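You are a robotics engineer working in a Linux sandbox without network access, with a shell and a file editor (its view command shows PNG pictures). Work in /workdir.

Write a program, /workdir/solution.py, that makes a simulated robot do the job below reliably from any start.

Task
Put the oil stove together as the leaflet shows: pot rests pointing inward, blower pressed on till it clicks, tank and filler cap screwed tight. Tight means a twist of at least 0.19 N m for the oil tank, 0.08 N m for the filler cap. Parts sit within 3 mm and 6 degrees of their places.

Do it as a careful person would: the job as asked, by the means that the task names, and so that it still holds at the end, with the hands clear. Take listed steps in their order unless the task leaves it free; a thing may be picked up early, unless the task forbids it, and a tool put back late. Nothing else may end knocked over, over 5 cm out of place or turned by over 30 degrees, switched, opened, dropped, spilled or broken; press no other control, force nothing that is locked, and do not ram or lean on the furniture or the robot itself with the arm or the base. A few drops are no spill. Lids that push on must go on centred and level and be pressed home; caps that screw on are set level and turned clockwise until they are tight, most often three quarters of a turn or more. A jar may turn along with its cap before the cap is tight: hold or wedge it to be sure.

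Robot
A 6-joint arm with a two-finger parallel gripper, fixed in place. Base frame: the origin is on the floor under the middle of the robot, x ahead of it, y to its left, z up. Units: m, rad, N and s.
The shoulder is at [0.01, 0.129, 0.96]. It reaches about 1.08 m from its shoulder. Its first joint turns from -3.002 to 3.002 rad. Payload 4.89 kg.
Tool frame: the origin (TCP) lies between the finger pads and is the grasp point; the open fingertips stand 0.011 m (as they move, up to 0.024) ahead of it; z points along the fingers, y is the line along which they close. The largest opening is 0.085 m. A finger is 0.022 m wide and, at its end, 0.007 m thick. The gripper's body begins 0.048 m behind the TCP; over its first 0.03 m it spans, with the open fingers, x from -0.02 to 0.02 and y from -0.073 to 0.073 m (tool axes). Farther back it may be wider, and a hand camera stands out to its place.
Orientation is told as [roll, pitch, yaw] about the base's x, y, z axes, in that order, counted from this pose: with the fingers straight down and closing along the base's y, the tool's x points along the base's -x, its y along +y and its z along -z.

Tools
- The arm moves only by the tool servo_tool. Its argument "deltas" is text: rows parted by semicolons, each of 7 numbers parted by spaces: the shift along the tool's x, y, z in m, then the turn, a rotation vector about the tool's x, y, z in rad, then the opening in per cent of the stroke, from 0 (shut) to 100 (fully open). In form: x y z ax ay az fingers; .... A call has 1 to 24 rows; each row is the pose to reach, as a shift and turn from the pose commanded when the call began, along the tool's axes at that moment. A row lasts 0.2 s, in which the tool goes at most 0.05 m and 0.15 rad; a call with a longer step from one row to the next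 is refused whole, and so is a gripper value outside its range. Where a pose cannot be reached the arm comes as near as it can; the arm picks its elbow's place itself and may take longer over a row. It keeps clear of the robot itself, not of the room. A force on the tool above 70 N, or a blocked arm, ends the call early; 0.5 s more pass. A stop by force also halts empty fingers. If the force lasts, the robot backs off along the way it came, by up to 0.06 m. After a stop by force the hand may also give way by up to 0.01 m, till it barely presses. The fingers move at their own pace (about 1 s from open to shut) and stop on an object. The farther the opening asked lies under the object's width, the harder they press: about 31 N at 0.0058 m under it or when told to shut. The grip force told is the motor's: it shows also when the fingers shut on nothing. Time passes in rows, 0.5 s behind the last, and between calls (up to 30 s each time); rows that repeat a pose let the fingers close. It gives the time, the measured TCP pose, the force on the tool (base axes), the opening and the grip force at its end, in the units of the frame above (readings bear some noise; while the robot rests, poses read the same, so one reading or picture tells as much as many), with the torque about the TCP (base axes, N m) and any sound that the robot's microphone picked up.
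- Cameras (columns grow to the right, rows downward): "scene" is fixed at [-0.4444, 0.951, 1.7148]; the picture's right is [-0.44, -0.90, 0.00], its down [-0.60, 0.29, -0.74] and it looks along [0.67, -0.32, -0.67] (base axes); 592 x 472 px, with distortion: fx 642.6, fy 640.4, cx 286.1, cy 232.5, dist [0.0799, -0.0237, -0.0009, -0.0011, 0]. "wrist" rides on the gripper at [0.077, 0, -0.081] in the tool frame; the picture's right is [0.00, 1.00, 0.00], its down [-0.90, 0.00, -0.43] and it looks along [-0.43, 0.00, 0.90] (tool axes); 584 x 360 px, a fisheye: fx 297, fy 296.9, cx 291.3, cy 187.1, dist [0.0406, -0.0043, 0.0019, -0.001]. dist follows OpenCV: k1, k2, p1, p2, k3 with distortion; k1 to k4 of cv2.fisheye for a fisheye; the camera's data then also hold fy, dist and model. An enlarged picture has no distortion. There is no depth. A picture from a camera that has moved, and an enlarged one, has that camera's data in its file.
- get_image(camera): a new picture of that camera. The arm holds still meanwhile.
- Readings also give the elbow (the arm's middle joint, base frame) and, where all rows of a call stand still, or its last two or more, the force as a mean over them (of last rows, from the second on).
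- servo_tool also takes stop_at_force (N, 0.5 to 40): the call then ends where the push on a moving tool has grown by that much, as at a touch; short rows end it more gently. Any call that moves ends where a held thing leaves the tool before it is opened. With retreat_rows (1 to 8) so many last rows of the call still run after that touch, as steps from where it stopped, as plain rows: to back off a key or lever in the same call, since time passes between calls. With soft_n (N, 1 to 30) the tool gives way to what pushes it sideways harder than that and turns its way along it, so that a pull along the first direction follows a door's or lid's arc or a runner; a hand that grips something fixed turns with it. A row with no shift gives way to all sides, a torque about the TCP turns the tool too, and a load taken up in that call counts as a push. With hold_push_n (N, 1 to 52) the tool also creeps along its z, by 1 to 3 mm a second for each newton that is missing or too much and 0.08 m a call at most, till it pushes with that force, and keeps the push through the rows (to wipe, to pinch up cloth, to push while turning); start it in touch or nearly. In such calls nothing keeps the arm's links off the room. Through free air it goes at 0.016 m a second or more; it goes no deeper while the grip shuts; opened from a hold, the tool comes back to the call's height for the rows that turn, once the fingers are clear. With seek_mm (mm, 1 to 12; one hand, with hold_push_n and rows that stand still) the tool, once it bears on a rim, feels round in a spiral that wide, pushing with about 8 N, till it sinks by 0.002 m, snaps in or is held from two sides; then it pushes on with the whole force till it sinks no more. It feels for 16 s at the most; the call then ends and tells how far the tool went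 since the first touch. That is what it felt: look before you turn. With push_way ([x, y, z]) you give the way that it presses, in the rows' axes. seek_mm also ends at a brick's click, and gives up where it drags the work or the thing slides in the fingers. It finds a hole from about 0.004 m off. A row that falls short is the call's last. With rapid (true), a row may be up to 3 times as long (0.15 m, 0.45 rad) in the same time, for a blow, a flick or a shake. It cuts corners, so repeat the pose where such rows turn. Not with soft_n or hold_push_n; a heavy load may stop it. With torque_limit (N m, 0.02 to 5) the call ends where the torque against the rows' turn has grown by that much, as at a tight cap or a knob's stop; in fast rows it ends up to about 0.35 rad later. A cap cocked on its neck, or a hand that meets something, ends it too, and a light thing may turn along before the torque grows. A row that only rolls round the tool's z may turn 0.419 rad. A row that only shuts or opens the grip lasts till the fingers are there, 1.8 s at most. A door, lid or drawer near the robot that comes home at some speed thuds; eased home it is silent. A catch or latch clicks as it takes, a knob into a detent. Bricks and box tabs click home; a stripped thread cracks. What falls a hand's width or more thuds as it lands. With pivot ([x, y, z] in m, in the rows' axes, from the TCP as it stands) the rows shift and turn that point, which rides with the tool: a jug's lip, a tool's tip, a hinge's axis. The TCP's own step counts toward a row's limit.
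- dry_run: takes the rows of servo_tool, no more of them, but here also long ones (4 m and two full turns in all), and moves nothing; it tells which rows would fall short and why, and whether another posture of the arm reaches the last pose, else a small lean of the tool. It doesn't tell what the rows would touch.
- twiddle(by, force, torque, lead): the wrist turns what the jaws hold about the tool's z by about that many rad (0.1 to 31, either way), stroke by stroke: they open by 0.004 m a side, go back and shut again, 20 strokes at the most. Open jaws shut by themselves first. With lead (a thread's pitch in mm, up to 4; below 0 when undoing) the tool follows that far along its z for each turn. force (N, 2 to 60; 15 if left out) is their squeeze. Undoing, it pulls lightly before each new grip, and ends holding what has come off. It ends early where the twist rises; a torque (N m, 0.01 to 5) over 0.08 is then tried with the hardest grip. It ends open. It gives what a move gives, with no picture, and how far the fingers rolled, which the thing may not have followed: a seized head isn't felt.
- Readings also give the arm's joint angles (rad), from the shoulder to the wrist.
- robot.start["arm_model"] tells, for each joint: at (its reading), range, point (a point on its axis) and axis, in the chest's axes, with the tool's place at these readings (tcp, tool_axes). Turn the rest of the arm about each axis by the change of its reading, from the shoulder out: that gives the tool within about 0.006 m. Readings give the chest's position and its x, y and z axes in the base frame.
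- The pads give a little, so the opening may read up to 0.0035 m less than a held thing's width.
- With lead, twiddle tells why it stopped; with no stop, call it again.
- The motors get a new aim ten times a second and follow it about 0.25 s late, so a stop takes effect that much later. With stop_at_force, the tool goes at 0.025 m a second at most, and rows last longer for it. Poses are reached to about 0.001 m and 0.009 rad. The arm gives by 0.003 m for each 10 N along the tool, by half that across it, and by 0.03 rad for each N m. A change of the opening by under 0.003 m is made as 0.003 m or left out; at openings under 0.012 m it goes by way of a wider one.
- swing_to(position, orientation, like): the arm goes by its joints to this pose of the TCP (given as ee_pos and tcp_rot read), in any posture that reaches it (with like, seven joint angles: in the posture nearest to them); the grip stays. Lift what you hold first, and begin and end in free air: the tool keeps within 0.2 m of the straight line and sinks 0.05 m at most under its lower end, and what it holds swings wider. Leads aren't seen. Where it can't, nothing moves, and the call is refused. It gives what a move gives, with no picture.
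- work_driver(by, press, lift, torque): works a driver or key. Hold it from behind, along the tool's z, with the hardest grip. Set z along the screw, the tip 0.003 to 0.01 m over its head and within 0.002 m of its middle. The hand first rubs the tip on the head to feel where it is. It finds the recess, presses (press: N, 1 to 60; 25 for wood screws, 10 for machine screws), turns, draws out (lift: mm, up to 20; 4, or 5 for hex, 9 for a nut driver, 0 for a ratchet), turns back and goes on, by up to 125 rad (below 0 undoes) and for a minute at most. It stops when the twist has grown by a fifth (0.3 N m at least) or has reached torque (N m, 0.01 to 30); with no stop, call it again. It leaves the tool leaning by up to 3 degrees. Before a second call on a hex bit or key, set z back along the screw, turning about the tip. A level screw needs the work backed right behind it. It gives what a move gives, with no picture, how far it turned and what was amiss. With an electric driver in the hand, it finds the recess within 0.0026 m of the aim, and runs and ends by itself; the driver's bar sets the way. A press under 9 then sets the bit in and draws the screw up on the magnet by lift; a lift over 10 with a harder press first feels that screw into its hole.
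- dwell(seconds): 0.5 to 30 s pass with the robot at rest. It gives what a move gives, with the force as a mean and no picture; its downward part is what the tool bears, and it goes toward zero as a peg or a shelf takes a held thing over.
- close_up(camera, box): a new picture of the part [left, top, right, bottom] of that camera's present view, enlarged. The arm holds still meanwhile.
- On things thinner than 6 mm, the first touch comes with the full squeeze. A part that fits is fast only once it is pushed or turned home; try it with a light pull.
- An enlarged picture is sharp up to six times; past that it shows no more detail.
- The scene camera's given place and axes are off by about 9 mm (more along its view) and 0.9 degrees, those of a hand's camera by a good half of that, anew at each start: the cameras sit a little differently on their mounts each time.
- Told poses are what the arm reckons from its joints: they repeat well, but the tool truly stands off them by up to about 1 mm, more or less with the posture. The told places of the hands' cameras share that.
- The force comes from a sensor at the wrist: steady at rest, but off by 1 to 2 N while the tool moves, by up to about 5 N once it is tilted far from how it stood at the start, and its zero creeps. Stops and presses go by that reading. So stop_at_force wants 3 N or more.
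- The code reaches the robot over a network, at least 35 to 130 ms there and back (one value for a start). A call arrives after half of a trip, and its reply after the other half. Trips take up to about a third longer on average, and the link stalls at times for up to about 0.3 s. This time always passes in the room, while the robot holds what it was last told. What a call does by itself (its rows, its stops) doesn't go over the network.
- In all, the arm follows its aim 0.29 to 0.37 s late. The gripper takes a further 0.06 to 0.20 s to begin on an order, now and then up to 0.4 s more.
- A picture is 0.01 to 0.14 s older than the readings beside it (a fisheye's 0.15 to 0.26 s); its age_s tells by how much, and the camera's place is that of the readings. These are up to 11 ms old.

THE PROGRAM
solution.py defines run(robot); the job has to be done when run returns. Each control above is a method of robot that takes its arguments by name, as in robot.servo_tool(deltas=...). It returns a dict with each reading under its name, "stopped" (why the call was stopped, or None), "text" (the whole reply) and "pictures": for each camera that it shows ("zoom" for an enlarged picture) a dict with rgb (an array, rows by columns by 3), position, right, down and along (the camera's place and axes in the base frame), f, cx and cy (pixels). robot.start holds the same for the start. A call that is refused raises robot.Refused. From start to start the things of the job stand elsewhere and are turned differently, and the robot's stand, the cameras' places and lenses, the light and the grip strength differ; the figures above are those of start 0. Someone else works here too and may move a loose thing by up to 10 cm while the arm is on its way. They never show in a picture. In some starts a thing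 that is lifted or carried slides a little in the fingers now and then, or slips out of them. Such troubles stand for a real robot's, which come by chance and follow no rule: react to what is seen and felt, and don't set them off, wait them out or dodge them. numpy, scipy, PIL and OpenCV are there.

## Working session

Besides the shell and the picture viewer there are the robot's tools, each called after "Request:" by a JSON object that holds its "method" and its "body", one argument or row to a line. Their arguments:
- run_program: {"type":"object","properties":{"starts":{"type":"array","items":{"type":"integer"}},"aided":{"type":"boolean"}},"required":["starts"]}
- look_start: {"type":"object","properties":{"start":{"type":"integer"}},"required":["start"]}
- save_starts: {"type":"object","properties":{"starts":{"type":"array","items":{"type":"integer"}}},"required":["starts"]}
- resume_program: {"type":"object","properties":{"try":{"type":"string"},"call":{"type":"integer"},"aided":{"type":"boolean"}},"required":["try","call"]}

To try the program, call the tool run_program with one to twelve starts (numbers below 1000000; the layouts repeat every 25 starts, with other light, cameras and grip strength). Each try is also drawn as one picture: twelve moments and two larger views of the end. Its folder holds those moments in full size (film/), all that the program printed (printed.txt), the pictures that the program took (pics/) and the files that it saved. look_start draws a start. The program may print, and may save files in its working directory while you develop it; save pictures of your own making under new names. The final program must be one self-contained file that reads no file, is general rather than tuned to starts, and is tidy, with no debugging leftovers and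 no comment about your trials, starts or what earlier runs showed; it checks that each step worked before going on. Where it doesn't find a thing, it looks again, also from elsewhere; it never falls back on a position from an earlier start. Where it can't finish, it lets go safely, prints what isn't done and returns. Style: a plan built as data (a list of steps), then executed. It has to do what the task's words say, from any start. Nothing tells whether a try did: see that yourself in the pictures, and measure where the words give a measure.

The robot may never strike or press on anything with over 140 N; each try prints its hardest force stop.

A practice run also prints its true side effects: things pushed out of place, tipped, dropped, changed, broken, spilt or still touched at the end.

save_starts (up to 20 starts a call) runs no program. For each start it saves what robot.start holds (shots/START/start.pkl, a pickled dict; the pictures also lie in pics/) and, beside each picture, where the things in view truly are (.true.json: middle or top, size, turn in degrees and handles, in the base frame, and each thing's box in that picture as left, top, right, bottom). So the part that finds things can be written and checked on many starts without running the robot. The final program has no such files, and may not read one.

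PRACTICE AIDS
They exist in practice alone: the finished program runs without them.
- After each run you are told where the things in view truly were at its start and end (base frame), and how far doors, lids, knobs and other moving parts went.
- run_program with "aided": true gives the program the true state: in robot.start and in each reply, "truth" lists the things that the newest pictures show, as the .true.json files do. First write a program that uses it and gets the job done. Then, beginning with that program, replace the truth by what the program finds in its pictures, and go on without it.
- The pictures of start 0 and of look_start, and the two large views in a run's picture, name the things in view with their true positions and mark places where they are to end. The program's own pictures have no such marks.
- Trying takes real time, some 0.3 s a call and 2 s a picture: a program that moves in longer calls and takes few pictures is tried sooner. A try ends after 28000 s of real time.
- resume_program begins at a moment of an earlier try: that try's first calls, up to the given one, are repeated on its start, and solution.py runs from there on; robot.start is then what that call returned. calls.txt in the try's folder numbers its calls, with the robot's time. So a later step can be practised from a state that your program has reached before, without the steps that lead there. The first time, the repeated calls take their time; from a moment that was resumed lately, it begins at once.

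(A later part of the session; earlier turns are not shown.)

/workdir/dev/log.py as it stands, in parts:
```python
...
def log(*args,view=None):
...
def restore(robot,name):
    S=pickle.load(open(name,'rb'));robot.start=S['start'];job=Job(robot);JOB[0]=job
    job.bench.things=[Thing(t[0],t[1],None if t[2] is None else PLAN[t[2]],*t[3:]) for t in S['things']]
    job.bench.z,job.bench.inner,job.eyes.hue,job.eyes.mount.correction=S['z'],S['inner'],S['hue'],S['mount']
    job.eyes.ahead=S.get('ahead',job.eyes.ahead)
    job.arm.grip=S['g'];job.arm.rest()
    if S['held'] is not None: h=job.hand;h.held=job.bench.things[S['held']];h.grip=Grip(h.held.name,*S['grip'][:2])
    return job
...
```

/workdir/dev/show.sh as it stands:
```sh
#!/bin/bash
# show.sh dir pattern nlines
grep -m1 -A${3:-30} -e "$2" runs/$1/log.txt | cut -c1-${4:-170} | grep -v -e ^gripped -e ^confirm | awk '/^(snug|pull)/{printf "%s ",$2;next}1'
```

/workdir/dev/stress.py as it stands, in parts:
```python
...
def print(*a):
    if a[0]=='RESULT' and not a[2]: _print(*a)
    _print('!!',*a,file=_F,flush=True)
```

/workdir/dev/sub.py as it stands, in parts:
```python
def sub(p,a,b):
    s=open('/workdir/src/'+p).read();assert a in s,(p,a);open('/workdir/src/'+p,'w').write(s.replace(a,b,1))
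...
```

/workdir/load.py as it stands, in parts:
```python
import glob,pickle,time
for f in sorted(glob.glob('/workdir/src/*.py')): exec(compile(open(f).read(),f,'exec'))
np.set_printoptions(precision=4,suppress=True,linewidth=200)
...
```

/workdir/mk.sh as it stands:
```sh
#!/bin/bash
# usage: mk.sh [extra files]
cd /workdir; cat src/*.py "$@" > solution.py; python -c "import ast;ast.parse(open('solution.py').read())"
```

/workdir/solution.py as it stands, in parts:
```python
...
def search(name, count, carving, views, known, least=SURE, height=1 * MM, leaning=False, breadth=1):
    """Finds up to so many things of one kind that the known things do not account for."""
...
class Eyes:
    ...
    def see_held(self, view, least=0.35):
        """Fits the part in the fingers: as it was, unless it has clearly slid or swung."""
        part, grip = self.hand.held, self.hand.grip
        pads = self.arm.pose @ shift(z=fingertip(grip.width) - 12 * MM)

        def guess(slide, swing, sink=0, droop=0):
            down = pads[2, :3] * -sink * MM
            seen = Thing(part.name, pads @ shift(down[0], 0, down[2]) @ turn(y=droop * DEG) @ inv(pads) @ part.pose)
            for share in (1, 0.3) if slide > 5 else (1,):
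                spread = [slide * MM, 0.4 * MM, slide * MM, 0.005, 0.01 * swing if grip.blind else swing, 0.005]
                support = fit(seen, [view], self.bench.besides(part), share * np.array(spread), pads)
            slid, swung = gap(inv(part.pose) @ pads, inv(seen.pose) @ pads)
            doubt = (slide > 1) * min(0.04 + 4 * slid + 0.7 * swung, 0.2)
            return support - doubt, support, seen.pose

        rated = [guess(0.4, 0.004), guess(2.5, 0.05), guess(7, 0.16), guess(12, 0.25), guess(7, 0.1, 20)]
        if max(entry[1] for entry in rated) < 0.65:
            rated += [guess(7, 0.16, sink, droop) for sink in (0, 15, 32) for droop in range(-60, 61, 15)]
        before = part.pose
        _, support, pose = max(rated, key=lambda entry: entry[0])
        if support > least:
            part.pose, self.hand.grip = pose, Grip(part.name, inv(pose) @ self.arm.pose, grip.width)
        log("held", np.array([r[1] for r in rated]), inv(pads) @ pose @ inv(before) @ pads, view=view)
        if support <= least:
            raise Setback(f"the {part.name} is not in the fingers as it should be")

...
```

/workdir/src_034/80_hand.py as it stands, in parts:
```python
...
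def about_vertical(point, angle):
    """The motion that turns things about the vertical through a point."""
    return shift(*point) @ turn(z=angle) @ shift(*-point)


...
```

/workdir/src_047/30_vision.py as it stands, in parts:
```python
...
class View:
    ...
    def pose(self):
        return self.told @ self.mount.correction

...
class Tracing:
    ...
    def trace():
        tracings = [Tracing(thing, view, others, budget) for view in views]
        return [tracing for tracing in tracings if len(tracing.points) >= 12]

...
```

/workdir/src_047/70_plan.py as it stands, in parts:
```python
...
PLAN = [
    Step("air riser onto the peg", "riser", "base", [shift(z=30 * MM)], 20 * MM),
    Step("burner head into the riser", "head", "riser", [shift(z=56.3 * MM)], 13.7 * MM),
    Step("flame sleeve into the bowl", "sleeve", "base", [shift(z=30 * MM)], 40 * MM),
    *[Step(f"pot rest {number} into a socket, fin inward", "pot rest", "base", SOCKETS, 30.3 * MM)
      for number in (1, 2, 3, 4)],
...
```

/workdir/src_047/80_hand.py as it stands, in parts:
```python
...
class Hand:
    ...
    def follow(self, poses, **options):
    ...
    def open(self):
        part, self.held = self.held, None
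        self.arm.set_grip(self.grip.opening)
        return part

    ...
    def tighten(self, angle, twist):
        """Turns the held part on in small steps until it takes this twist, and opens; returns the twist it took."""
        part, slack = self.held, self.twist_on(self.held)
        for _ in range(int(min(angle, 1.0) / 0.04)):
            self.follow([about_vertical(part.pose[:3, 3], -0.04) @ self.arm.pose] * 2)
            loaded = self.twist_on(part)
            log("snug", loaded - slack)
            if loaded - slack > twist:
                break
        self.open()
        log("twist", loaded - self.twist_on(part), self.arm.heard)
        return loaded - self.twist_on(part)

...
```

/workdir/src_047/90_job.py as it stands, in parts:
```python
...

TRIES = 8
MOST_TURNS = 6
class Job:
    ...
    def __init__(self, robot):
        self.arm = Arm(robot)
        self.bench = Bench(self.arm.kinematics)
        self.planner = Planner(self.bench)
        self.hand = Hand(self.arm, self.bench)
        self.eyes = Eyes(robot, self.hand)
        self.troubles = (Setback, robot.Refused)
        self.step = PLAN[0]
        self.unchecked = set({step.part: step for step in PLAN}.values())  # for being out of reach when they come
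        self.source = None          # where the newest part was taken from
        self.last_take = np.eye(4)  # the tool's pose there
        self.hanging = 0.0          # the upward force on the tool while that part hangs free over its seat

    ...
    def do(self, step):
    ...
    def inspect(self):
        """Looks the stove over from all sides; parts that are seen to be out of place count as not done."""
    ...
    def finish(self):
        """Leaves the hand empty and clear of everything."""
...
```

```bash
cd /workdir; dev/show.sh 047_start130 '^== burner' 34 200; echo; dev/show.sh 047_start133 '^== burner' 14 200; echo; dev/show.sh 047_start133 '^== filler' 62 200
```

```text
== burner head into the riser : 148.6
move True <852.9 291.4 739.7 mm -0.0 0.0 14.1 deg> <0.0 0.0 28.5 mm 0.0 180.0 0.0 deg> <613.5 -100.2 827.9 mm 0.1 0.0 -29.7 deg>
loose 0.902 1 <0.9 -0.6 -0.5 mm 0.0 0.0 -4.1 deg> #10
way up [0 0 3]
lost <854.0 290.6 764.4 mm -0.3 0.1 10.0 deg> stopped in row 6: the held thing left the tool; the commanded pose is now the measured one 0.03 
!! burner head into the riser: the head slipped out of the fingers
found head False <851.9 292.4 747.9 mm 36.6 45.2 -71.7 deg>
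missing [] #11
move True <851.9 292.4 747.9 mm 36.6 45.2 -71.7 deg> <-3.5 0.0 27.9 mm 0.0 160.0 0.0 deg> <613.5 -100.2 827.9 mm 0.1 0.0 -29.7 deg>
loose 0.9669 1 <0.5 0.2 -0.9 mm 1.1 -0.0 -0.8 deg> #12
way up [0 0 3]
held [0.908 0.905 0.898 0.9 0.901] <-0.1 -0.8 0.5 mm 0.2 0.3 -0.1 deg> #13
tipping <709.7 57.8 792.3 mm -79.5 -126.1 -24.8 deg> 53
lost <828.3 236.5 833.6 mm 36.0 46.0 -69.8 deg> stopped in row 7: the held thing left the tool; the commanded pose is now the measured one 0.03 
!! burner head into the riser: the head slipped out of the fingers
found head False <837.0 278.6 747.7 mm 57.3 30.9 -112.5 deg>
missing [] #14
move True <837.0 278.6 747.7 mm 57.3 30.9 -112.5 deg> <-3.5 0.0 27.9 mm 0.0 160.0 0.0 deg> <613.5 -100.2 827.9 mm 0.1 0.0 -29.7 deg>
loose 0.9863 1 <0.3 -0.5 -0.6 mm 0.2 -0.0 -0.2 deg> #15
way up [0 0 3]
held [0.903 0.908 0.904 0.901 0.905] <0.2 -0.6 0.3 mm -0.3 0.1 0.1 deg> #16
tipping <709.8 57.6 791.8 mm -78.6 -126.4 -23.8 deg> 57
held [0.912 0.897 0.897 0.894 0.269] <0.5 0.2 0.3 mm -0.1 0.3 0.0 deg> #17
carrier [0.829 0.831 0.832] 538 <-0.1 -0.2 -0.3 mm -0.0 0.0 0.0 deg> #18
held [0.919 0.913 0.91 0.908 0.324] <-0.0 0.2 -0.4 mm -0.1 0.2 0.0 deg> #19
carrier [0.758 0.758 0.76] 446 <0.1 0.4 0.2 mm -0.0 0.0 0.0 deg> #20
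inserted <0.0 -0.1 0.3 mm -0.2 -0.0 0.0 deg> [-0.5 1.1 -0.7]
carrier [0.441 0.429 0.433] 226 <-0.3 -0.1 -0.1 mm -0.0 0.0 -0.0 deg> #21
seated head [0.946 0.943] <0.0 -0.6 -0.5 mm -0.2 0.7 -0.0 deg> #22

== burner head into the riser : 158.2
move True <237.0 656.4 739.5 mm 0.0 0.0 58.6 deg> <0.0 0.0 28.5 mm 0.0 180.0 0.0 deg> <541.6 604.2 828.0 mm 0.1 0.0 43.4 deg>
loose 0.9129 1 <0.5 -0.1 -0.4 mm 0.0 0.0 -0.9 deg> #10
way up [0 0 3]
held [0.935 0.96 0.96 0.96 0.956] <-0.0 -0.2 -0.3 mm -0.0 0.0 0.0 deg> #11
lost <265.5 657.6 780.7 mm 0.0 0.2 56.5 deg> stopped in row 5: the held thing left the tool; the commanded pose is now the measured one 0.0297 
!! burner head into the riser: the head slipped out of the fingers
found head False <225.3 663.5 759.1 mm -110.8 29.2 110.7 deg>
missing [] #12
move True <225.3 663.5 759.1 mm -110.8 29.2 110.7 deg> <-6.6 0.0 26.1 mm 0.0 140.0 0.0 deg> <541.1 604.4 827.9 mm 0.1 0.0 43.5 deg>
loose 0.6178 1 <-0.1 -0.5 -0.7 mm -0.3 0.0 -0.0 deg> #13

== filler cap screwed onto the tank : 874.5
move True <852.6 504.1 739.4 mm 0.0 0.0 29.3 deg> <-3.1 0.0 25.6 mm 0.0 170.0 0.0 deg> <454.6 463.8 917.8 mm 0.1 -0.1 -166.5 deg>
loose 0.9832 1 <-0.4 -0.3 0.1 mm 0.0 0.0 -3.8 deg> #88
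way up [0 0 3]
held [0.979 0.975 0.979 0.979 0.983] <-0.3 -0.5 0.6 mm 0.1 0.0 -0.0 deg> #89
lost <798.4 514.2 781.3 mm -0.2 -0.2 54.3 deg> stopped in row 12: the held thing left the tool; the commanded pose is now the measured one 0.0237 heard: snap
!! filler cap screwed onto the tank: the cap slipped out of the fingers
found cap False <817.2 518.0 754.5 mm 93.2 50.0 -93.2 deg>
missing [] #90
move False <817.2 518.0 754.5 mm 44.0 -82.0 44.0 deg> <17.9 0.0 8.0 mm -0.0 -90.0 -0.0 deg> <641.0 422.3 756.3 mm 28.2 -86.8 28.2 deg>
loose 0.7039 1 <0.3 0.2 15.5 mm 0.0 180.0 2.7 deg> #91
!! filler cap screwed onto the tank: the cap is not as it was
move False <808.5 505.2 754.8 mm -91.9 -51.1 -92.0 deg> <17.9 0.0 8.0 mm -0.0 -90.0 -0.0 deg> <641.0 422.3 756.3 mm 28.2 -86.8 28.2 deg>
loose 0.6889 1 <1.3 0.1 1.7 mm -3.1 0.0 0.0 deg> #92
way up [0 0 3]
held [1 1 1 1 1] <0.1 -0.1 -1.0 mm 0.0 0.4 -0.2 deg> #93
lost <795.4 493.2 800.6 mm -67.8 -69.3 -68.9 deg> stopped in row 12: the held thing left the tool; the commanded pose is now the measured one 0.024 heard: snap
!! filler cap screwed onto the tank: the cap slipped out of the fingers
found cap False <720.0 538.8 739.8 mm -0.0 0.0 -0.8 deg>
missing [] #94
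move True <720.0 538.8 739.8 mm -0.0 0.0 14.2 deg> <0.0 0.0 25.9 mm 0.0 180.0 0.0 deg> <454.6 463.8 917.8 mm 0.1 -0.1 -166.5 deg>
loose 0.9963 1 <-0.3 -0.1 15.7 mm 0.3 180.0 0.0 deg> #95
!! filler cap screwed onto the tank: the cap is not as it was
move False <719.7 538.6 755.5 mm 128.3 126.2 -0.0 deg> <-17.2 0.0 -6.9 mm 0.0 60.0 0.0 deg> <641.0 422.3 756.3 mm 106.3 50.7 -115.8 deg>
loose 0.911 1 <0.4 -0.2 0.8 mm -0.0 -0.0 -4.1 deg> #96
way up [0 0 3]
held [0.95 0.953 0.952 0.952 0.952] <-0.4 -0.5 0.0 mm 0.1 -0.0 0.0 deg> #97
tipping <636.4 400.9 786.5 mm -87.5 -93.1 -50.7 deg> 44
held [0.711 0.708 0.705 0.708 0.0914] <0.3 0.3 0.5 mm 0.0 0.0 0.0 deg> #98
put down -0.0005152 [-1.5 -0.7 0.5]
loose 0.8271 1 <0.4 -0.2 0.2 mm -0.0 -0.0 -0.0 deg> #99
move False <640.6 422.4 756.0 mm 28.2 -86.7 28.2 deg> <12.5 0.0 24.9 mm -0.0 -140.0 -0.0 deg> <614.9 397.9 739.2 mm 0.0 0.0 30.0 deg>
loose 0.8483 1 <0.3 -0.1 -0.7 mm 0.1 0.0 -0.0 deg> #100
way up [0 0 3]
held [0.829 0.82 0.82 0.819 0.0894] <-0.9 0.1 0.1 mm -0.0 -0.0 0.0 deg> #101
tipping <600.6 387.2 793.2 mm -41.1 124.8 19.0 deg> 22
held [0.941 0.959 0.95 0.947 0.943] <-0.6 -0.4 0.5 mm 0.0 0.0 0.0 deg> #102
put down 1.324e-05 [-1.1 -1 -0.2]
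loose 0.8757 1 <0.7 -0.1 0.3 mm 0.0 0.0 -3.0 deg> #103
move True <615.5 398.2 739.4 mm 0.0 0.0 27.0 deg> <0.0 0.0 25.9 mm 0.0 180.0 0.0 deg> <454.6 463.8 917.8 mm 0.1 -0.1 -166.5 deg>
loose 0.9784 1 <0.1 0.1 0.0 mm -0.0 -0.0 -0.2 deg> #104
way up [0 0 3]
held [1 1 1 1 1] <-0.3 -0.3 -0.5 mm 0.0 -0.1 0.0 deg> #105
held [0.994 0.99 0.995 0.994 0.993] <-0.1 -0.1 0.2 mm -0.0 0.0 0.0 deg> #106
carrier [0.892 0.884 0.89] 385 <-0.1 -0.0 -0.7 mm 0.0 -0.0 0.0 deg> #107
held [0.999 0.999 0.999 0.999 0.999] <0.0 0.1 -0.2 mm -0.0 -0.0 0.0 deg> #108
carrier [0.928 0.925 0.926] 280 <-0.0 -0.0 0.0 mm -0.0 -0.0 -0.0 deg> #109
inserted <-0.3 -0.1 5.1 mm 0.2 0.1 -0.3 deg> [-1.1 -0.7 -0.1]
wring 5.498 <455.0 463.7 920.0 mm 0.3 -0.1 -121.8 deg> [-1.1 -1.2 4] [0.09 -0.06 0] 
```

```bash
cd /workdir && python - <<'E'
import glob,re
rows=[]
for d in sorted(glob.glob('runs/04[34679]_*')):
    L=open(d+'/log.txt').read()
    if '== filler' not in L: continue
    t=L.split('== oil tank')[1].split('== filler')[0];c=L.split('== filler')[1].split('== inspect')[0];b=L.split('== blower')[1].split('== oil')[0]
    f=lambda s:[round(float(x),2) for x in re.findall(r'^twist (\S+)',s,re.M)]
    print(d[5:],'tank',f(t),'cap',f(c),'press',re.findall(r'^press (\S+)',b,re.M),'snap' in b,'crack' in L or 'crack' in open(d+'/trace.txt').read())
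E
```

```text
043_start110 tank [0.64] cap [0.33] press ['14', '19.25'] True False
043_start111 tank [0.68] cap [0.14, 0.25] press ['14', '19.25'] True False
043_start112 tank [0.37] cap [0.29] press ['14', '19.25'] True False
043_start113 tank [0.36] cap [0.36] press ['14', '19.25'] True False
043_start114 tank [0.51] cap [0.25] press ['14'] True False
043_start115 tank [0.62] cap [0.26] press ['14', '19.25'] True False
043_start116 tank [0.44] cap [0.43] press ['14', '19.25'] True False
043_start132 tank [0.36] cap [0.29] press ['14', '19.25'] True False
044_start118 tank [0.68] cap [0.19] press ['14', '19.25'] True False
044_start119 tank [0.9] cap [0.45] press ['14', '19.25'] True False
044_start120 tank [0.6] cap [0.29] press ['14'] True False
044_start121 tank [0.45] cap [0.36] press ['14', '19.25'] True False
044_start122 tank [0.77] cap [0.33] press ['14', '19.25'] True False
044_start135 tank [0.36] cap [0.34] press ['14', '19.25'] True False
044_start136 tank [0.56] cap [0.35] press ['14', '19.25'] True False
046_start123 tank [0.54] cap [0.22] press ['14', '19.25', '24.5'] True False
046_start124 tank [0.37] cap [0.11, 0.3] press ['14'] True False
046_start125 tank [0.94] cap [0.54] press ['14', '19.25', '24.5'] True False
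046_start126 tank [0.88] cap [0.27] press ['14', '19.25'] True False
046_start127 tank [0.56] cap [0.23] press ['14', '19.25'] True False
046_start128 tank [0.34] cap [0.2] press ['14', '19.25'] True False
046_start129 tank [0.42] cap [0.33] press ['14'] True False
046_start142 tank [0.37] cap [0.21] press ['14'] True False
047_start130 tank [0.34] cap [0.33] press ['14', '19.25'] True False
047_start131 tank [0.69] cap [0.24] press ['14', '19.25'] True False
047_start133 tank [0.79] cap [0.51] press ['14', '19.25'] True False
047_start134 tank [0.59] cap [0.32] press ['14', '19.25'] True False
047_start137 tank [0.78] cap [0.29] press ['14', '19.25'] True False
047_start138 tank [0.61] cap [0.22] press ['14', '19.25'] True False
047_start139 tank [0.46] cap [0.16] press ['14', '19.25'] True False
047_start140 tank [0.82] cap [0.68] press ['14', '19.25'] True False
```

```bash
cd /workdir && for r in 047_start140 046_start125 047_start139 046_start124; do echo $r; sed -n '/^== oil tank/,/^== inspect/p' runs/$r/log.txt | grep -E "^(wring|snug|twist|==|again)" | awk '/^snug/{printf "%s ",$2;next}1' | cut -c1-190; done
```

```text
047_start140
== oil tank screwed onto the valve : 499.7
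wring 5.498 <752.5 443.6 837.0 mm -0.1 -0.3 -130.1 deg> [0.3 -0.4 -0.3] [0.13 0.07 -0.03] 
again <-0.3 0.4 0.2 mm 0.5 0.1 0.1 deg>
wring 5.498 <752.2 443.6 833.6 mm -0.3 -0.2 -130.0 deg> [0.8 -0.3 4.7] [0.1 0.17 0.05] 
again <0.1 -0.1 0.2 mm 0.2 0.1 0.3 deg>
wring 5.498 <752.4 444.1 833.2 mm -0.0 -0.1 -130.3 deg> [1.4 -1.5 3.9] [0.13 0.28 0.05] 
again <-0.3 0.1 0.3 mm -0.2 -0.3 0.4 deg>
wring 5.498 <752.5 444.7 833.7 mm 0.5 -0.4 56.0 deg> [1.2 -0.1 1.1] [0.11 0.17 -0.31] stopped in row 19: the torque grew by the amount a
again <-0.4 0.3 0.5 mm -0.1 0.1 -0.1 deg>
0.2005 0.2194 0.2394 0.7699 twist 0.8201 heard: snap
== filler cap screwed onto the tank : 693.4
wring 5.498 <752.0 444.0 919.5 mm -0.2 -0.5 -130.2 deg> [0.3 -3.1 3.5] [0.04 0.24 0.03] 
again <-0.0 0.0 -0.0 mm 0.1 0.2 0.1 deg>
wring 5.498 <752.2 443.7 915.1 mm -0.1 0.1 -39.2 deg> [1.6 -1.6 0.4] [0.07 0.21 -0.13] stopped in row 8: the torque grew by the amount as
again <0.3 0.0 -0.0 mm 0.1 -0.1 0.2 deg>
0.6302 twist 0.6799 heard: snap
== inspect : 798.4
046_start125
== oil tank screwed onto the valve : 741.4
wring 5.498 <642.9 414.4 837.8 mm 0.3 0.2 -134.2 deg> [-1.1 0.6 0.3] [-0.08 -0.14 -0.04] 
again <-0.7 -0.0 0.4 mm 0.3 0.2 -0.2 deg>
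wring 5.498 <642.2 413.9 832.3 mm 0.1 0.7 -134.5 deg> [-3.4 -2.4 3.6] [-0.19 -0.37 0.06] 
again <-0.1 0.2 -0.2 mm -0.1 -0.0 -0.1 deg>
wring 5.498 <642.6 414.2 832.9 mm 0.2 0.4 -134.7 deg> [-0.6 0.7 4] [-0.1 -0.1 0.04] 
again <0.4 0.1 0.1 mm 0.2 0.1 -0.0 deg>
wring 5.498 <642.8 413.3 833.6 mm -0.3 0.1 51.9 deg> [-1.8 0.2 1.7] [-0.01 -0.21 -0.32] stopped in row 19: the torque grew by the amount a
again <0.0 0.1 -0.5 mm 0.1 0.2 -0.2 deg>
0.3612 0.3208 0.3608 0.9513 twist 0.9405 heard: snap
== filler cap screwed onto the tank : 931.0
wring 5.498 <642.8 414.3 919.8 mm 0.0 0.4 -134.8 deg> [-0.8 0.3 3.6] [-0.08 -0.06 0.03] 
again <0.1 0.0 -0.4 mm 0.0 0.0 -0.1 deg>
wring 5.498 <642.5 414.0 916.3 mm 0.2 1.1 -37.7 deg> [-0.3 0.9 0.7] [-0.13 -0.03 -0.11] stopped in row 8: the torque grew by the amount as
again <-0.2 0.5 0.2 mm 0.3 0.4 -0.3 deg>
0.1309 0.1002 0.5105 twist 0.5401 heard: snap
== inspect : 1042.8
047_start139
== oil tank screwed onto the valve : 490.3
wring 5.236 <543.6 694.7 838.3 mm -0.0 0.0 -106.7 deg> [-0.5 3.3 1.8] [-0.01 0 0.05] 
again <-0.2 -0.8 0.1 mm -0.1 0.1 -0.1 deg>
wring 5.236 <543.9 694.6 833.4 mm 0.7 0.2 -106.7 deg> [0.7 -0.9 3.2] [-0.16 -0.09 0.05] 
again <0.1 0.5 -0.1 mm 0.4 0.5 0.0 deg>
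wring 5.236 <543.3 694.2 833.5 mm -0.3 0.3 -106.8 deg> [-2.1 -1.6 4.4] [-0.1 0.26 0.03] 
again <0.4 -0.5 -0.7 mm 0.3 0.1 -0.3 deg>
wring 5.236 <543.5 693.3 834.5 mm -0.6 0.2 22.8 deg> [0.8 -1.4 0.7] [-0.02 0.1 -0.31] stopped in row 24: the torque grew by the amount a
again <0.0 -0.1 0.3 mm -0.1 0.1 0.0 deg>
0.33 0.35 0.35 0.36 0.4601 twist 0.46 heard: snap
== filler cap screwed onto the tank : 689.7
wring 5.236 <544.2 694.5 920.0 mm 0.3 -0.2 -106.6 deg> [0.9 0.5 4.1] [-0.02 0.02 0.05] 
again <0.0 -0.1 0.1 mm 0.1 0.2 0.0 deg>
wring 5.236 <543.7 694.5 915.6 mm 0.1 0.1 -43.6 deg> [0.7 -0.1 0.5] [0.02 0.07 -0.15] stopped in row 10: the torque grew by the amount a
again <0.1 0.0 -0.6 mm -0.1 0.5 0.4 deg>
0.13 0.19 twist 0.1601 heard: snap
== inspect : 795.5
046_start124
== oil tank screwed onto the valve : 483.0
wring 3.403 <708.5 524.8 837.5 mm 0.5 -0.4 -54.3 deg> [3 1.8 2.5] [-0.11 0.13 0.11] 
again <0.1 0.2 -0.2 mm 0.1 -0.1 -0.1 deg>
wring 3.403 <708.0 525.4 833.1 mm 0.6 0.1 -54.3 deg> [3.3 3.9 4.2] [-0.1 -0.24 0.09] 
again <0.7 -0.3 -0.5 mm 0.4 -0.0 0.1 deg>
wring 3.403 <707.8 525.4 833.3 mm 0.1 -0.1 -54.3 deg> [1.7 1.4 3.2] [-0.14 0.02 0.12] 
again <0.3 0.2 0.3 mm 0.0 0.2 0.2 deg>
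wring 3.403 <708.1 525.1 832.5 mm 0.4 -0.0 -53.8 deg> [3.9 3.8 4.1] [-0.17 -0.02 0.13] 
again <0.1 0.1 -0.0 mm -0.2 0.0 -0.1 deg>
wring 3.403 <708.1 525.1 832.8 mm 0.4 -0.0 -53.8 deg> [3.7 3 4] [-0.03 -0.18 0.11] 
again <-0.2 -0.3 0.6 mm 0.1 -0.1 -0.1 deg>
wring 3.403 <708.0 526.2 833.1 mm 0.7 -0.4 45.1 deg> [2.6 1.2 -0.9] [-0.08 0.14 -0.22] stopped in row 15: the torque grew by the amount a
again <-0.1 -0.5 -0.1 mm -0.1 -0.2 0.1 deg>
0.3325 0.3622 0.3726 twist 0.3716 heard: snap
== filler cap screwed onto the tank : 660.2
wring 5.498 <707.7 524.9 919.9 mm 0.5 -0.1 -129.4 deg> [0.5 -0.2 3.1] [-0.11 -0.05 0] 
again <0.3 -0.3 0.4 mm 0.2 0.2 -0.3 deg>
wring 5.498 <707.2 524.7 916.0 mm 0.6 0.3 -36.0 deg> [-0.3 0.2 0.3] [-0.06 -0.04 -0.16] stopped in row 8: the torque grew by the amount as
again <-0.2 -0.1 0.2 mm 0.1 -0.2 -0.3 deg>
0.1999 twist 0.11 heard: snap
again <-0.2 0.5 0.0 mm -0.3 0.0 -0.3 deg>
wring 5.498 <707.3 524.7 918.2 mm 0.1 -0.7 -176.0 deg> [-0.2 0 0.5] [0.08 -0.04 -0.14] stopped in row 2: the torque grew by the amount as
again <-0.3 -0.1 0.0 mm -0.2 0.0 -0.2 deg>
0.17 0.1699 0.1399 0.3199 twist 0.3 heard: snap
== inspect : 783.2
```

```bash
cd /workdir && grep -h -o "heard[^|]*" runs/04[3467]*/trace.txt | sort | uniq -c; grep -n -E "\blog\(|\btail\(|\bclock\(|\bsave\(|JOB|\.text\b|\bbefore\b" src/*.py | cut -c1-150; python -c "import pyflakes" ; python -c "import pycodestyle"
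```

```text
     31 heard: snap
src/30_vision.py:4:SURE = 0.55  # the share of a thing's contour that has to be seen before it is believed
src/30_vision.py:79:        before, here, after = slope[:, :-2], slope[:, 1:-1], slope[:, 2:]
src/30_vision.py:81:        strength = ((here >= before) & (here > after)) * contrast / (contrast + 7)
src/30_vision.py:82:        nudge = np.clip(0.5 * (before - after) / np.minimum(before - 2 * here + after, -1e-9), -0.5, 0.5)
src/30_vision.py:191:    logs = np.log(cv2.GaussianBlur(view.rgb.astype(np.float32), (0, 0), 1) + 8)
src/40_arm.py:126:        self.text = reply["text"]
src/50_bench.py:116:            way = [start, *(pose for before, pose in zip(way, way[1:-1]) if max(gap(before, pose)) > 1 * MM), end]
src/50_bench.py:141:        return [pose for before, pose in zip(low, low[1:-1]) if max(gap(before, pose)) > 2 * MM] + [end]
src/50_bench.py:164:                    log("tipping", tipping[0], len(way))
src/50_bench.py:166:            log("no tipping")
src/70_plan.py:16:THREAD = 4.5 * MM  # how far above its seat a threaded part bears before it is turned
src/80_hand.py:24:                log("lost", part.pose, stopped, self.arm.opening, self.arm.heard)
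src/80_hand.py:69:        log("way up", (way[0] - self.arm.pose)[:3, 3] / MM)
src/80_hand.py:95:        log("gripped", self.arm.opening, self.grip.width)
src/80_hand.py:119:            log("pull", self.arm.force[2] - hanging, self.arm.pose[2, 3] - height)
src/80_hand.py:132:        log("wring", angle, self.held.pose, self.arm.force, self.arm.torque, (stopped or "")[:50])
src/80_hand.py:146:            log("snug", loaded - slack)
src/80_hand.py:150:        log("twist", loaded - self.twist_on(part), self.arm.heard)
src/80_hand.py:159:        log("again", inv(tool) @ self.arm.pose)
src/85_eyes.py:74:        log("calibrated", np.array(supports), base.pose, self.mount.correction)
src/85_eyes.py:101:                log("gone", thing.name, view=showing[0])
src/85_eyes.py:123:                log("found", name, leaning, *[thing.pose for thing in found])
src/85_eyes.py:124:            log("missing", self.missing(), view=views[0])
src/85_eyes.py:131:                    log("hint", name, hint.pose)
src/85_eyes.py:159:            log("on seat?", support, inv(seat) @ part.pose, view=views[0])
src/85_eyes.py:171:        log("confirm", thing.name, np.array([entry[1] for entry in rated]), np.array([entry[0] for entry in rated]))
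src/85_eyes.py:177:        views, here, before = [self.look()], self.arm.pose, part.pose
src/85_eyes.py:184:        log("loose", support, len(views), inv(before) @ part.pose, view=views[-1])
src/85_eyes.py:187:        if support < 0.5 or gap(before, part.pose)[1] > 20 * DEG:
src/85_eyes.py:208:        before = part.pose
src/85_eyes.py:212:        log("held", np.array([r[1] for r in rated]), inv(pads) @ pose @ inv(before) @ pads, view=view)
src/85_eyes.py:226:        log("carrier", np.array([r[1] for r in rated]), shown, inv(carrier.pose) @ seen.pose, view=views[0])
src/85_eyes.py:242:        log("seated", part.name, np.array([r[1] for r in rated]), inv(seat) @ part.pose, view=views[0])
src/90_job.py:76:            log("replanned", move.final, move.grip.tool, move.goal)
src/90_job.py:88:        log("put down", hand.held.pose[2, 3] - goal[2, 3], self.arm.force)
src/90_job.py:101:        log("dragged", way[0], way[-1], self.arm.pose, self.arm.force, tail(self))
src/90_job.py:125:        log("inserted", inv(goal) @ hand.held.pose, self.arm.force)
src/90_job.py:134:            log("pushed", inv(goal) @ hand.held.pose, self.arm.force, tail(self))
src/90_job.py:137:            log("pushed seek", inv(goal) @ hand.held.pose, self.arm.force, tail(self))
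src/90_job.py:155:                log("press", force, hand.held.pose, self.arm.force, self.arm.heard)
src/90_job.py:198:                log("move", move.final, move.source, move.grip.tool, move.goal)
src/90_job.py:210:                log("remote", part.name)
src/90_job.py:288:        log("==", step.title, clock(self)); save(self, "state%d.pkl" % PLAN.index(step))
src/90_job.py:303:        log("== inspect", clock(self))
src/90_job.py:318:    job = Job(robot); JOB[0] = jobTraceback (most recent call last):
  File "<string>", line 1, in <module>
    import pyflakes
ModuleNotFoundError: No module named 'pyflakes'
Traceback (most recent call last):
  File "<string>", line 1, in <module>
    import pycodestyle
ModuleNotFoundError: No module named 'pycodestyle'
```

```bash
cd /workdir && cat > /tmp/p.py <<'E'
from sub import *
sub('90_job.py','TRIES = 8','TRIES = 12')
sub('90_job.py','''        self.troubles = (Setback, robot.Refused)
''','''        self.troubles = (Setback, robot.Refused, ValueError, IndexError, cv2.error)  # the last ones: useless pictures
''')
sub('80_hand.py','''        for _ in range(int(min(angle, 1.0) / 0.04)):
            self.follow([about_vertical(part.pose[:3, 3], -0.04) @ self.arm.pose] * 2)''','''        for _ in range(int(min(angle, 1.0) / 0.025)):
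            self.follow([about_vertical(part.pose[:3, 3], -0.025) @ self.arm.pose] * 2)''')
E
PYTHONPATH=dev python /tmp/p.py; cat dev/e8.py; grep "^== " runs/047_start134/log.txt; awk '$2>425 && $2<445' runs/047_start134/calls.txt | cut -c1-80
```

```text
def run(robot):
    RUN,I,N=@ARGS@
    job=restore(robot,'/workdir/runs/%s/state%d.pkl'%(RUN,I))
    job.unchecked=set()
    for step in PLAN[I:I+N]: print(job.do(step))
== air riser onto the peg : 73.3
== burner head into the riser : 146.3
== flame sleeve into the bowl : 183.3
== pot rest 1 into a socket, fin inward : 230.1
== pot rest 2 into a socket, fin inward : 276.5
== pot rest 3 into a socket, fin inward : 319.6
== pot rest 4 into a socket, fin inward : 371.6
== blower pressed onto the spigot : 415.9
== oil tank screwed onto the valve : 485.6
== filler cap screwed onto the tank : 652.7
== inspect : 758.1
219 425.9 s servo_tool
220 426.9 s dwell
221 426.9 s close_up
222 428.4 s servo_tool
223 431.9 s servo_tool
224 433.4 s servo_tool
225 435.4 s servo_tool
226 436.5 s dwell
227 436.5 s close_up
228 443.1 s servo_tool
```

```bash
cd /workdir && awk '$2>410 && $2<422' runs/047_start134/calls.txt | cut -c1-80; cat > /tmp/e.py <<'E'

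def run(robot):
    job=restore(robot,'/workdir/runs/047_start134/state7.pkl')
    job.unchecked=set()
    push=job.hand.push;n=[0]
    def weak(poses,force,**o):
        if job.hand.held and job.hand.held.name=='blower' and force>12: force=3
        return push(poses,force,**o)
    job.hand.push=weak
    print(job.do(PLAN[7]))
    wring=job.hand.wring
    def short(angle,twist):
        n[0]+=1
        return False if n[0]==1 else wring(angle,twist)
    job.hand.wring=short
    print(job.do(PLAN[8]));print(job.do(PLAN[9]));print(job.inspect());job.finish()
E
./mk.sh dev/log.py /tmp/e.py
```

```text
214 411.8 s servo_tool
215 414.9 s servo_tool
216 415.9 s dwell
217 416.0 s close_up
```

Request:
{"method": "resume_program", "body": {
  "try": "047_start134",
  "call": 217
}}

```text
start 134: the program ran to its end; ended at 912 s after 231 calls; force stops 0; side effects: none; picture: runs/048_start134/film.png
truly, at the start (base frame, m): stove base middle [0.595, 0.398, 0.791], turned -45.0 degrees; air riser middle [0.395, 0.61, 0.775], turned -5.0 degrees; brass burner head middle [0.503, 0.253, 0.753], turned 67.0 degrees; flame sleeve middle [0.498, 0.675, 0.794], turned -50.0 degrees; pot rest middle [0.77, -0.014, 0.795], turned 114.0 degrees; pot rest middle [0.895, 0.11, 0.795], turned 126.0 degrees; pot rest middle [0.603, 0.154, 0.795], turned -25.0 degrees; pot rest middle [0.775, 0.455, 0.795], turned -174.0 degrees; battery blower middle [0.338, 0.695, 0.767], turned 137.0 degrees; oil tank middle [0.17, 0.654, 0.768], turned -67.0 degrees; filler cap middle [0.735, 0.207, 0.747], turned 84.0 degrees; pot rest block middle [0.818, 0.168, 0.758], turned 45.0 degrees
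truly, at the end (base frame, m): stove base middle [0.595, 0.398, 0.791], turned -45.0 degrees; air riser middle [0.596, 0.398, 0.807], turned -24.0 degrees; brass burner head middle [0.596, 0.397, 0.842], turned 83.0 degrees; flame sleeve middle [0.595, 0.398, 0.826], turned -78.0 degrees; pot rest middle [0.64, 0.442, 0.852], turned 45.0 degrees; pot rest middle [0.552, 0.354, 0.852], turned -135.0 degrees; pot rest middle [0.64, 0.354, 0.852], turned -45.0 degrees; pot rest middle [0.551, 0.442, 0.852], turned 135.0 degrees; battery blower middle [0.479, 0.514, 0.813], turned -149.0 degrees; oil tank middle [0.712, 0.281, 0.882], turned -15.0 degrees; filler cap middle [0.712, 0.281, 0.926], turned 80.0 degrees
True
oil tank screwed onto the valve: the thread of the tank has not taken
True
True
True
```

```bash
cd /workdir && grep -vE "^(gripped|confirm|held|carrier|again|loose|way up)" runs/048_start134/log.txt | awk '/^(snug|pull)/{printf "%s ",$2;next}1' | cut -c1-170 | head -48; grep -h "press_on" runs/048_start134/trace.txt | cut -c1-250
```

```text
== blower pressed onto the spigot : 417.0
move True <368.1 667.6 766.7 mm -101.8 40.6 101.8 deg> <-1.2 0.0 59.4 mm 0.0 140.0 0.0 deg> <478.5 515.0 771.2 mm 0.1 0.0 30.0 deg>
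tipping <350.4 606.3 794.0 mm 67.5 -115.1 32.3 deg> 55
inserted <0.3 0.3 0.5 mm 0.1 0.2 -0.0 deg> [0.1 -0.7 2]
press 14 <477.9 514.6 772.4 mm 0.2 0.2 29.9 deg> [0.04 -0.69 1.63] 
press 19.25 <477.9 514.6 772.4 mm 0.2 0.2 30.0 deg> [0 -0.74 1.58] 
press 24.5 <478.0 514.6 772.4 mm 0.2 0.2 30.0 deg> [0.01 -0.76 1.57] 
1.54 -0.36 -0.26 -0.36 -0.72 seated blower [0.785 0.789] <1.7 -0.1 -0.8 mm -0.0 0.2 0.1 deg> #8
!! True
== oil tank screwed onto the valve : 502.5
move True <151.6 698.4 767.4 mm 51.7 78.9 -51.7 deg> <-0.7 0.0 57.3 mm 0.0 150.0 0.0 deg> <710.0 280.3 835.0 mm 0.2 -0.1 164.9 deg>
tipping <175.0 645.5 793.0 mm -68.3 -104.3 -39.5 deg> 89
inserted <-0.6 -0.3 4.4 mm -0.1 0.1 -0.1 deg> [-0.1 -0.2 -2.5]
-1.46 -0.74 -0.88 -1.01 !! oil tank screwed onto the valve: the thread of the tank has not taken
put down -0.0002938 [-0.1 -0.2 -2]
move True <601.5 210.4 739.8 mm 0.0 0.0 15.0 deg> <0.0 0.0 57.5 mm 0.0 180.0 0.0 deg> <712.6 281.8 834.6 mm 0.1 -0.2 165.1 deg>
inserted <-0.0 0.4 4.9 mm 0.3 0.2 0.1 deg> [0 -0.4 -2]
wring 5.236 <712.1 281.6 838.4 mm 0.1 -0.1 -135.4 deg> [-2.2 -2.4 0.6] [-0.07 -0.02 0.06] 
0.42 -2.82 -5.63 wring 5.236 <712.4 281.4 833.7 mm 0.1 -0.1 -135.0 deg> [-1.9 -2.6 3.1] [0.01 0.01 0.05] 
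wring 5.236 <712.5 280.9 833.1 mm 0.0 -0.7 -134.6 deg> [-0.1 -3.2 4.3] [-0.03 0.08 0.04] 
wring 5.236 <712.6 281.6 834.2 mm 0.2 0.1 -5.4 deg> [0.1 1.1 0.6] [-0.02 0.06 -0.31] stopped in row 24: the torque grew by the amount a
0.3401 0.3 0.36 0.31 0.31 0.3001 0.3803 twist 0.3801 heard: snap
seated tank [0.913 0.908] <0.1 0.2 -0.0 mm -0.1 -0.0 0.0 deg> #24
!! True
== filler cap screwed onto the tank : 768.2
move True <735.2 208.3 738.8 mm 0.0 0.0 -13.6 deg> <3.3 0.0 27.6 mm -0.0 -170.0 -0.0 deg> <712.3 281.7 918.0 mm 0.2 -0.4 165.2 deg>
inserted <-0.1 -0.1 5.1 mm -0.1 -0.1 -0.1 deg> [0.1 0.3 1]
wring 5.498 <712.4 281.5 920.0 mm -0.5 -0.3 -150.0 deg> [-1.5 -2.1 2.7] [-0.16 -0.11 0] 
0.95 -1.04 -4.84 -7.73 wring 5.498 <712.3 281.4 916.4 mm -0.4 -0.1 -63.7 deg> [0.8 -0.3 0.4] [-0.11 0.02 -0.16] stopped in row 9: the torque grew by the amount as
0.1806 0.382 twist 0.2806 heard: snap
seated cap [0.969 0.972] <-0.1 0.0 0.8 mm -0.2 -0.0 0.0 deg> #32
!! True
== inspect : 878.2
seated sleeve [0.857 0.851] <0.1 -0.0 0.1 mm -0.3 0.1 -0.1 deg> #34
seated tank [0.969 0.968] <-0.2 -0.2 0.2 mm -0.1 0.2 0.2 deg> #36
seated blower [0.835 0.851] <-0.1 0.4 0.3 mm 0.2 0.2 -0.0 deg> #38
seated head [0.85 0.832] <0.3 -0.1 -0.8 mm -0.4 0.8 -0.0 deg> #40
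seated pot rest [0.855 0.853] <0.5 0.6 0.3 mm 0.0 -0.1 -0.0 deg> #42
seated pot rest [0.831 0.83] <-0.2 0.5 0.4 mm 0.4 -0.0 -0.4 deg> #44
seated pot rest [0.833 0.831] <-0.0 -0.3 0.5 mm 0.0 -0.1 0.1 deg> #46
seated pot rest [0.821 0.83] <-0.0 -0.2 0.3 mm 0.0 0.1 -0.3 deg> #48
seated cap [0.876 0.879] <0.1 -0.3 0.1 mm -0.2 0.6 -0.0 deg> #50
!! True
: 487.9 withdraw press_on 2  <422.9 481.0 907.6 mm -36.6 136.1 14.3 deg> err [0.652 0.173 -0.419] 0.1deg [-0.4 -0.5 1] [0.02 0.01 -0.01] 0.0708 
: 489.8 withdraw press_on 6  <422.9 480.4 987.7 mm -36.7 136.2 14.2 deg> err [-1.11e-13 -0.6 0.1] 0.1deg [-0.4 -0.4 0.9] [0.01 -0.01 -0.02] 0.0708 
: 491.7 press_on press 1  <423.0 480.4 987.8 mm -36.7 136.2 14.2 deg> err [0.1 0 0.1] 0.0deg [-0.42 -0.43 0.68] [0.03 -0.03 -0.01] 0.0 
: 493.4 travel press_on 5  <471.6 510.9 906.1 mm -36.7 136.2 14.2 deg> err [-0.764 0.406 0.768] 0.0deg [0.1 -0.7 1.7] [0.02 0.1 0.06] 0.0 
: 497.1 creep press_on 16 {'stop_at_force': 5} <472.6 510.2 881.8 mm -36.7 136.2 14.2 deg> err [0.236 -0.294 6.47] 0.0deg [-0.9 -0.5 2.5] [0.02 0 0.02] 0.0 stopped in row 15: the force on the tool changed by as much as was asked; the commanded pose n
: 501.5 glide press_on 7 {'stop_at_force': 20} <473.5 510.8 887.9 mm -37.1 137.5 13.4 deg> err [1.14 0.306 -17.4] 1.5deg [-0.3 -0.6 0.8] [0.05 -0.01 0.02] 0.0 
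```

```bash
cd /workdir && cat > dev/final.py <<'E'
# builds the clean solution.py from src/
import glob,re,ast,builtins,collections
s=''.join(open(f).read() for f in sorted(glob.glob('/workdir/src/*.py')))
s=re.sub(r'^ *log\(.*\n','',s,flags=re.M)
for a,b in [('; JOB[0] = job',''),('        self.text = reply["text"]\n',''),('        before = part.pose\n        _, support, pose','        _, support, pose')]:
    assert s.count(a)==1,a
    s=s.replace(a,b)
s=re.sub(r'\n{4,}','\n\n\n',s)
s=re.sub(r'([^\n])\n\n(# -{10})',r'\1\n\n\n\2',s)
open('/workdir/solution.py','w').write(s)
t=ast.parse(s)
for i,l in enumerate(s.split('\n'),1):
    if len(l)>120 or l!=l.rstrip() or re.search(r'(?<!np\.)\b(log|tail|clock|save|JOB|truth|pickle)\b\(?|(?<![.\w])open\(',l): print('check',i,l)
# unused locals, arguments, functions, attributes, globals
for f in ast.walk(t):
    if isinstance(f,ast.FunctionDef):
        st={n.id for n in ast.walk(f) if isinstance(n,ast.Name) and isinstance(n.ctx,ast.Store)}|{a.arg for a in f.args.args}
        ld={n.id for n in ast.walk(f) if isinstance(n,ast.Name) and isinstance(n.ctx,ast.Load)}
        if st-ld-{'_','self'}: print('unused in',f.name,st-ld-{'_','self'})
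loads={n.id for n in ast.walk(t) if isinstance(n,ast.Name) and isinstance(n.ctx,ast.Load)}|{n.attr for n in ast.walk(t) if isinstance(n,ast.Attribute) and isinstance(n.ctx,ast.Load)}
defs={n.name for n in ast.walk(t) if isinstance(n,(ast.FunctionDef,ast.ClassDef))}|{n.attr for n in ast.walk(t) if isinstance(n,ast.Attribute) and isinstance(n.ctx,ast.Store)}|{n.id for b in t.body if isinstance(b,ast.Assign) for n in ast.walk(b) if isinstance(n,ast.Name) and isinstance(n.ctx,ast.Store)}|{(a.asname or a.name) for b in t.body if isinstance(b,(ast.Import,ast.ImportFrom)) for a in b.names}
print('never used',defs-loads)
names={n.id for n in ast.walk(t) if isinstance(n,ast.Name) and isinstance(n.ctx,ast.Store)}|{a.arg for n in ast.walk(t) if isinstance(n,ast.arguments) for a in n.args+[x for x in (n.vararg,n.kwarg) if x]}|{n.name for n in ast.walk(t) if isinstance(n,ast.ExceptHandler)}
print('undefined',{n.id for n in ast.walk(t) if isinstance(n,ast.Name)}-names-defs-set(dir(builtins)))
print(len(s.split('\n')),'lines')
E
python dev/final.py; python -c "
import time;t=time.time();import solution;print(time.time()-t)"; grep -n "^# ---" solution.py; grep -n "#" solution.py | grep -v "# ---" | cut -c1-150
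```

```text
check 521     """Redness, blueness and brightness of each pixel, on a log scale."""
check 1383     def open(self):
unused in search {'rating'}
unused in look_over {'number'}
never used {'__init__', 'run', 'ConvexHull'}
undefined set()
2001 lines
2.011380434036255
27:# ------------------------------------------------------------------------------------ geometry
97:# -------------------------------------------------------------------------------------- shapes
333:# -------------------------------------------------------------------------------------- vision
738:# ----------------------------------------------------------------------------------------- arm
887:# ------------------------------------------------------------------------------- keeping clear
1052:# -------------------------------------------------------------------------------------- grasps
1252:# ---------------------------------------------------------------------------------------- plan
1290:# ---------------------------------------------------------------------------------------- hand
1457:# ---------------------------------------------------------------------------------------- eyes
1689:# ----------------------------------------------------------------------------------------- job
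98:# Shapes are drawn in mm, as stacks of rings.  A part's frame is at its foot with z up, as it
99:# sits on the finished stove.  The base's x points to the valve, a pot rest's x along its fin.
259:REVERSIBLE = ("riser", "sleeve")  # both of their ends are alike
263:# The ways in which a thing can rest on the bench, as turns from upright.
303:    step: object = None      # the step that has put it on the stove
304:    seat: np.ndarray = None  # its place there, in the frame of the thing that carries it
335:SURE = 0.55  # the share of a thing's contour that has to be seen before it is believed
630:            if name == "leaflet":  # it is set up to face the robot
741:ARM_GIVE = 0.3 * MM  # for each newton
758:        self.range[4:] = (0.4, 2.48), (-2.85, 2.85)  # bent farther, the open fingers would meet the wrist
790:        # Turned far to a side, the upper arm would meet the robot's body; the sooner, the more it leans back.
905:        self.inner = np.zeros((0, 2))  # places well inside the bench's edges
1067:        # How far the fingers draw back to be clear of the part.
1069:        # Whether the camera looks along the part, and sees neither its lean nor what is under it.
1118:    final: bool          # the goal is its seat
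1119:    stroke: float = 0.0  # how far the grip can turn it there
1127:        self.mishaps = []  # poses of the tool in which taking a part came to nothing, each with the cost of a repeat
1258:    onto: str           # the thing that carries the part
1259:    seats: list         # the poses in which the part may end, in that thing's frame
1260:    entry: float        # how far above its seat the part first meets it
1261:    press: float = 0.0  # the push that clicks it home
1262:    twist: float = 0.0  # the twist that counts as tight
1265:THREAD = 4.5 * MM  # how far above its seat a threaded part bears before it is turned
1297:        self.held = None  # the part in the fingers
1298:        self.grip = None  # the way in which it lies there
1459:WIDE, NEAR = [110, 0, 474, 250], [146, 90, 438, 270]  # the parts of the camera's view that are enlarged
1461:# Ways of looking at a point, as (spin, outward lean, sideways lean) of the tool in degrees.
1704:        self.troubles = (Setback, robot.Refused, ValueError, IndexError, cv2.error)  # the last ones: useless pictures
1706:        self.unchecked = set({step.part: step for step in PLAN}.values())  # for being out of reach when they come
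1707:        self.source = None          # where the newest part was taken from
1708:        self.last_take = np.eye(4)  # the tool's pose there
1709:        self.hanging = 0.0          # the upward force on the tool while that part hangs free over its seat
1728:    # Single actions
1863:    # Steps
```

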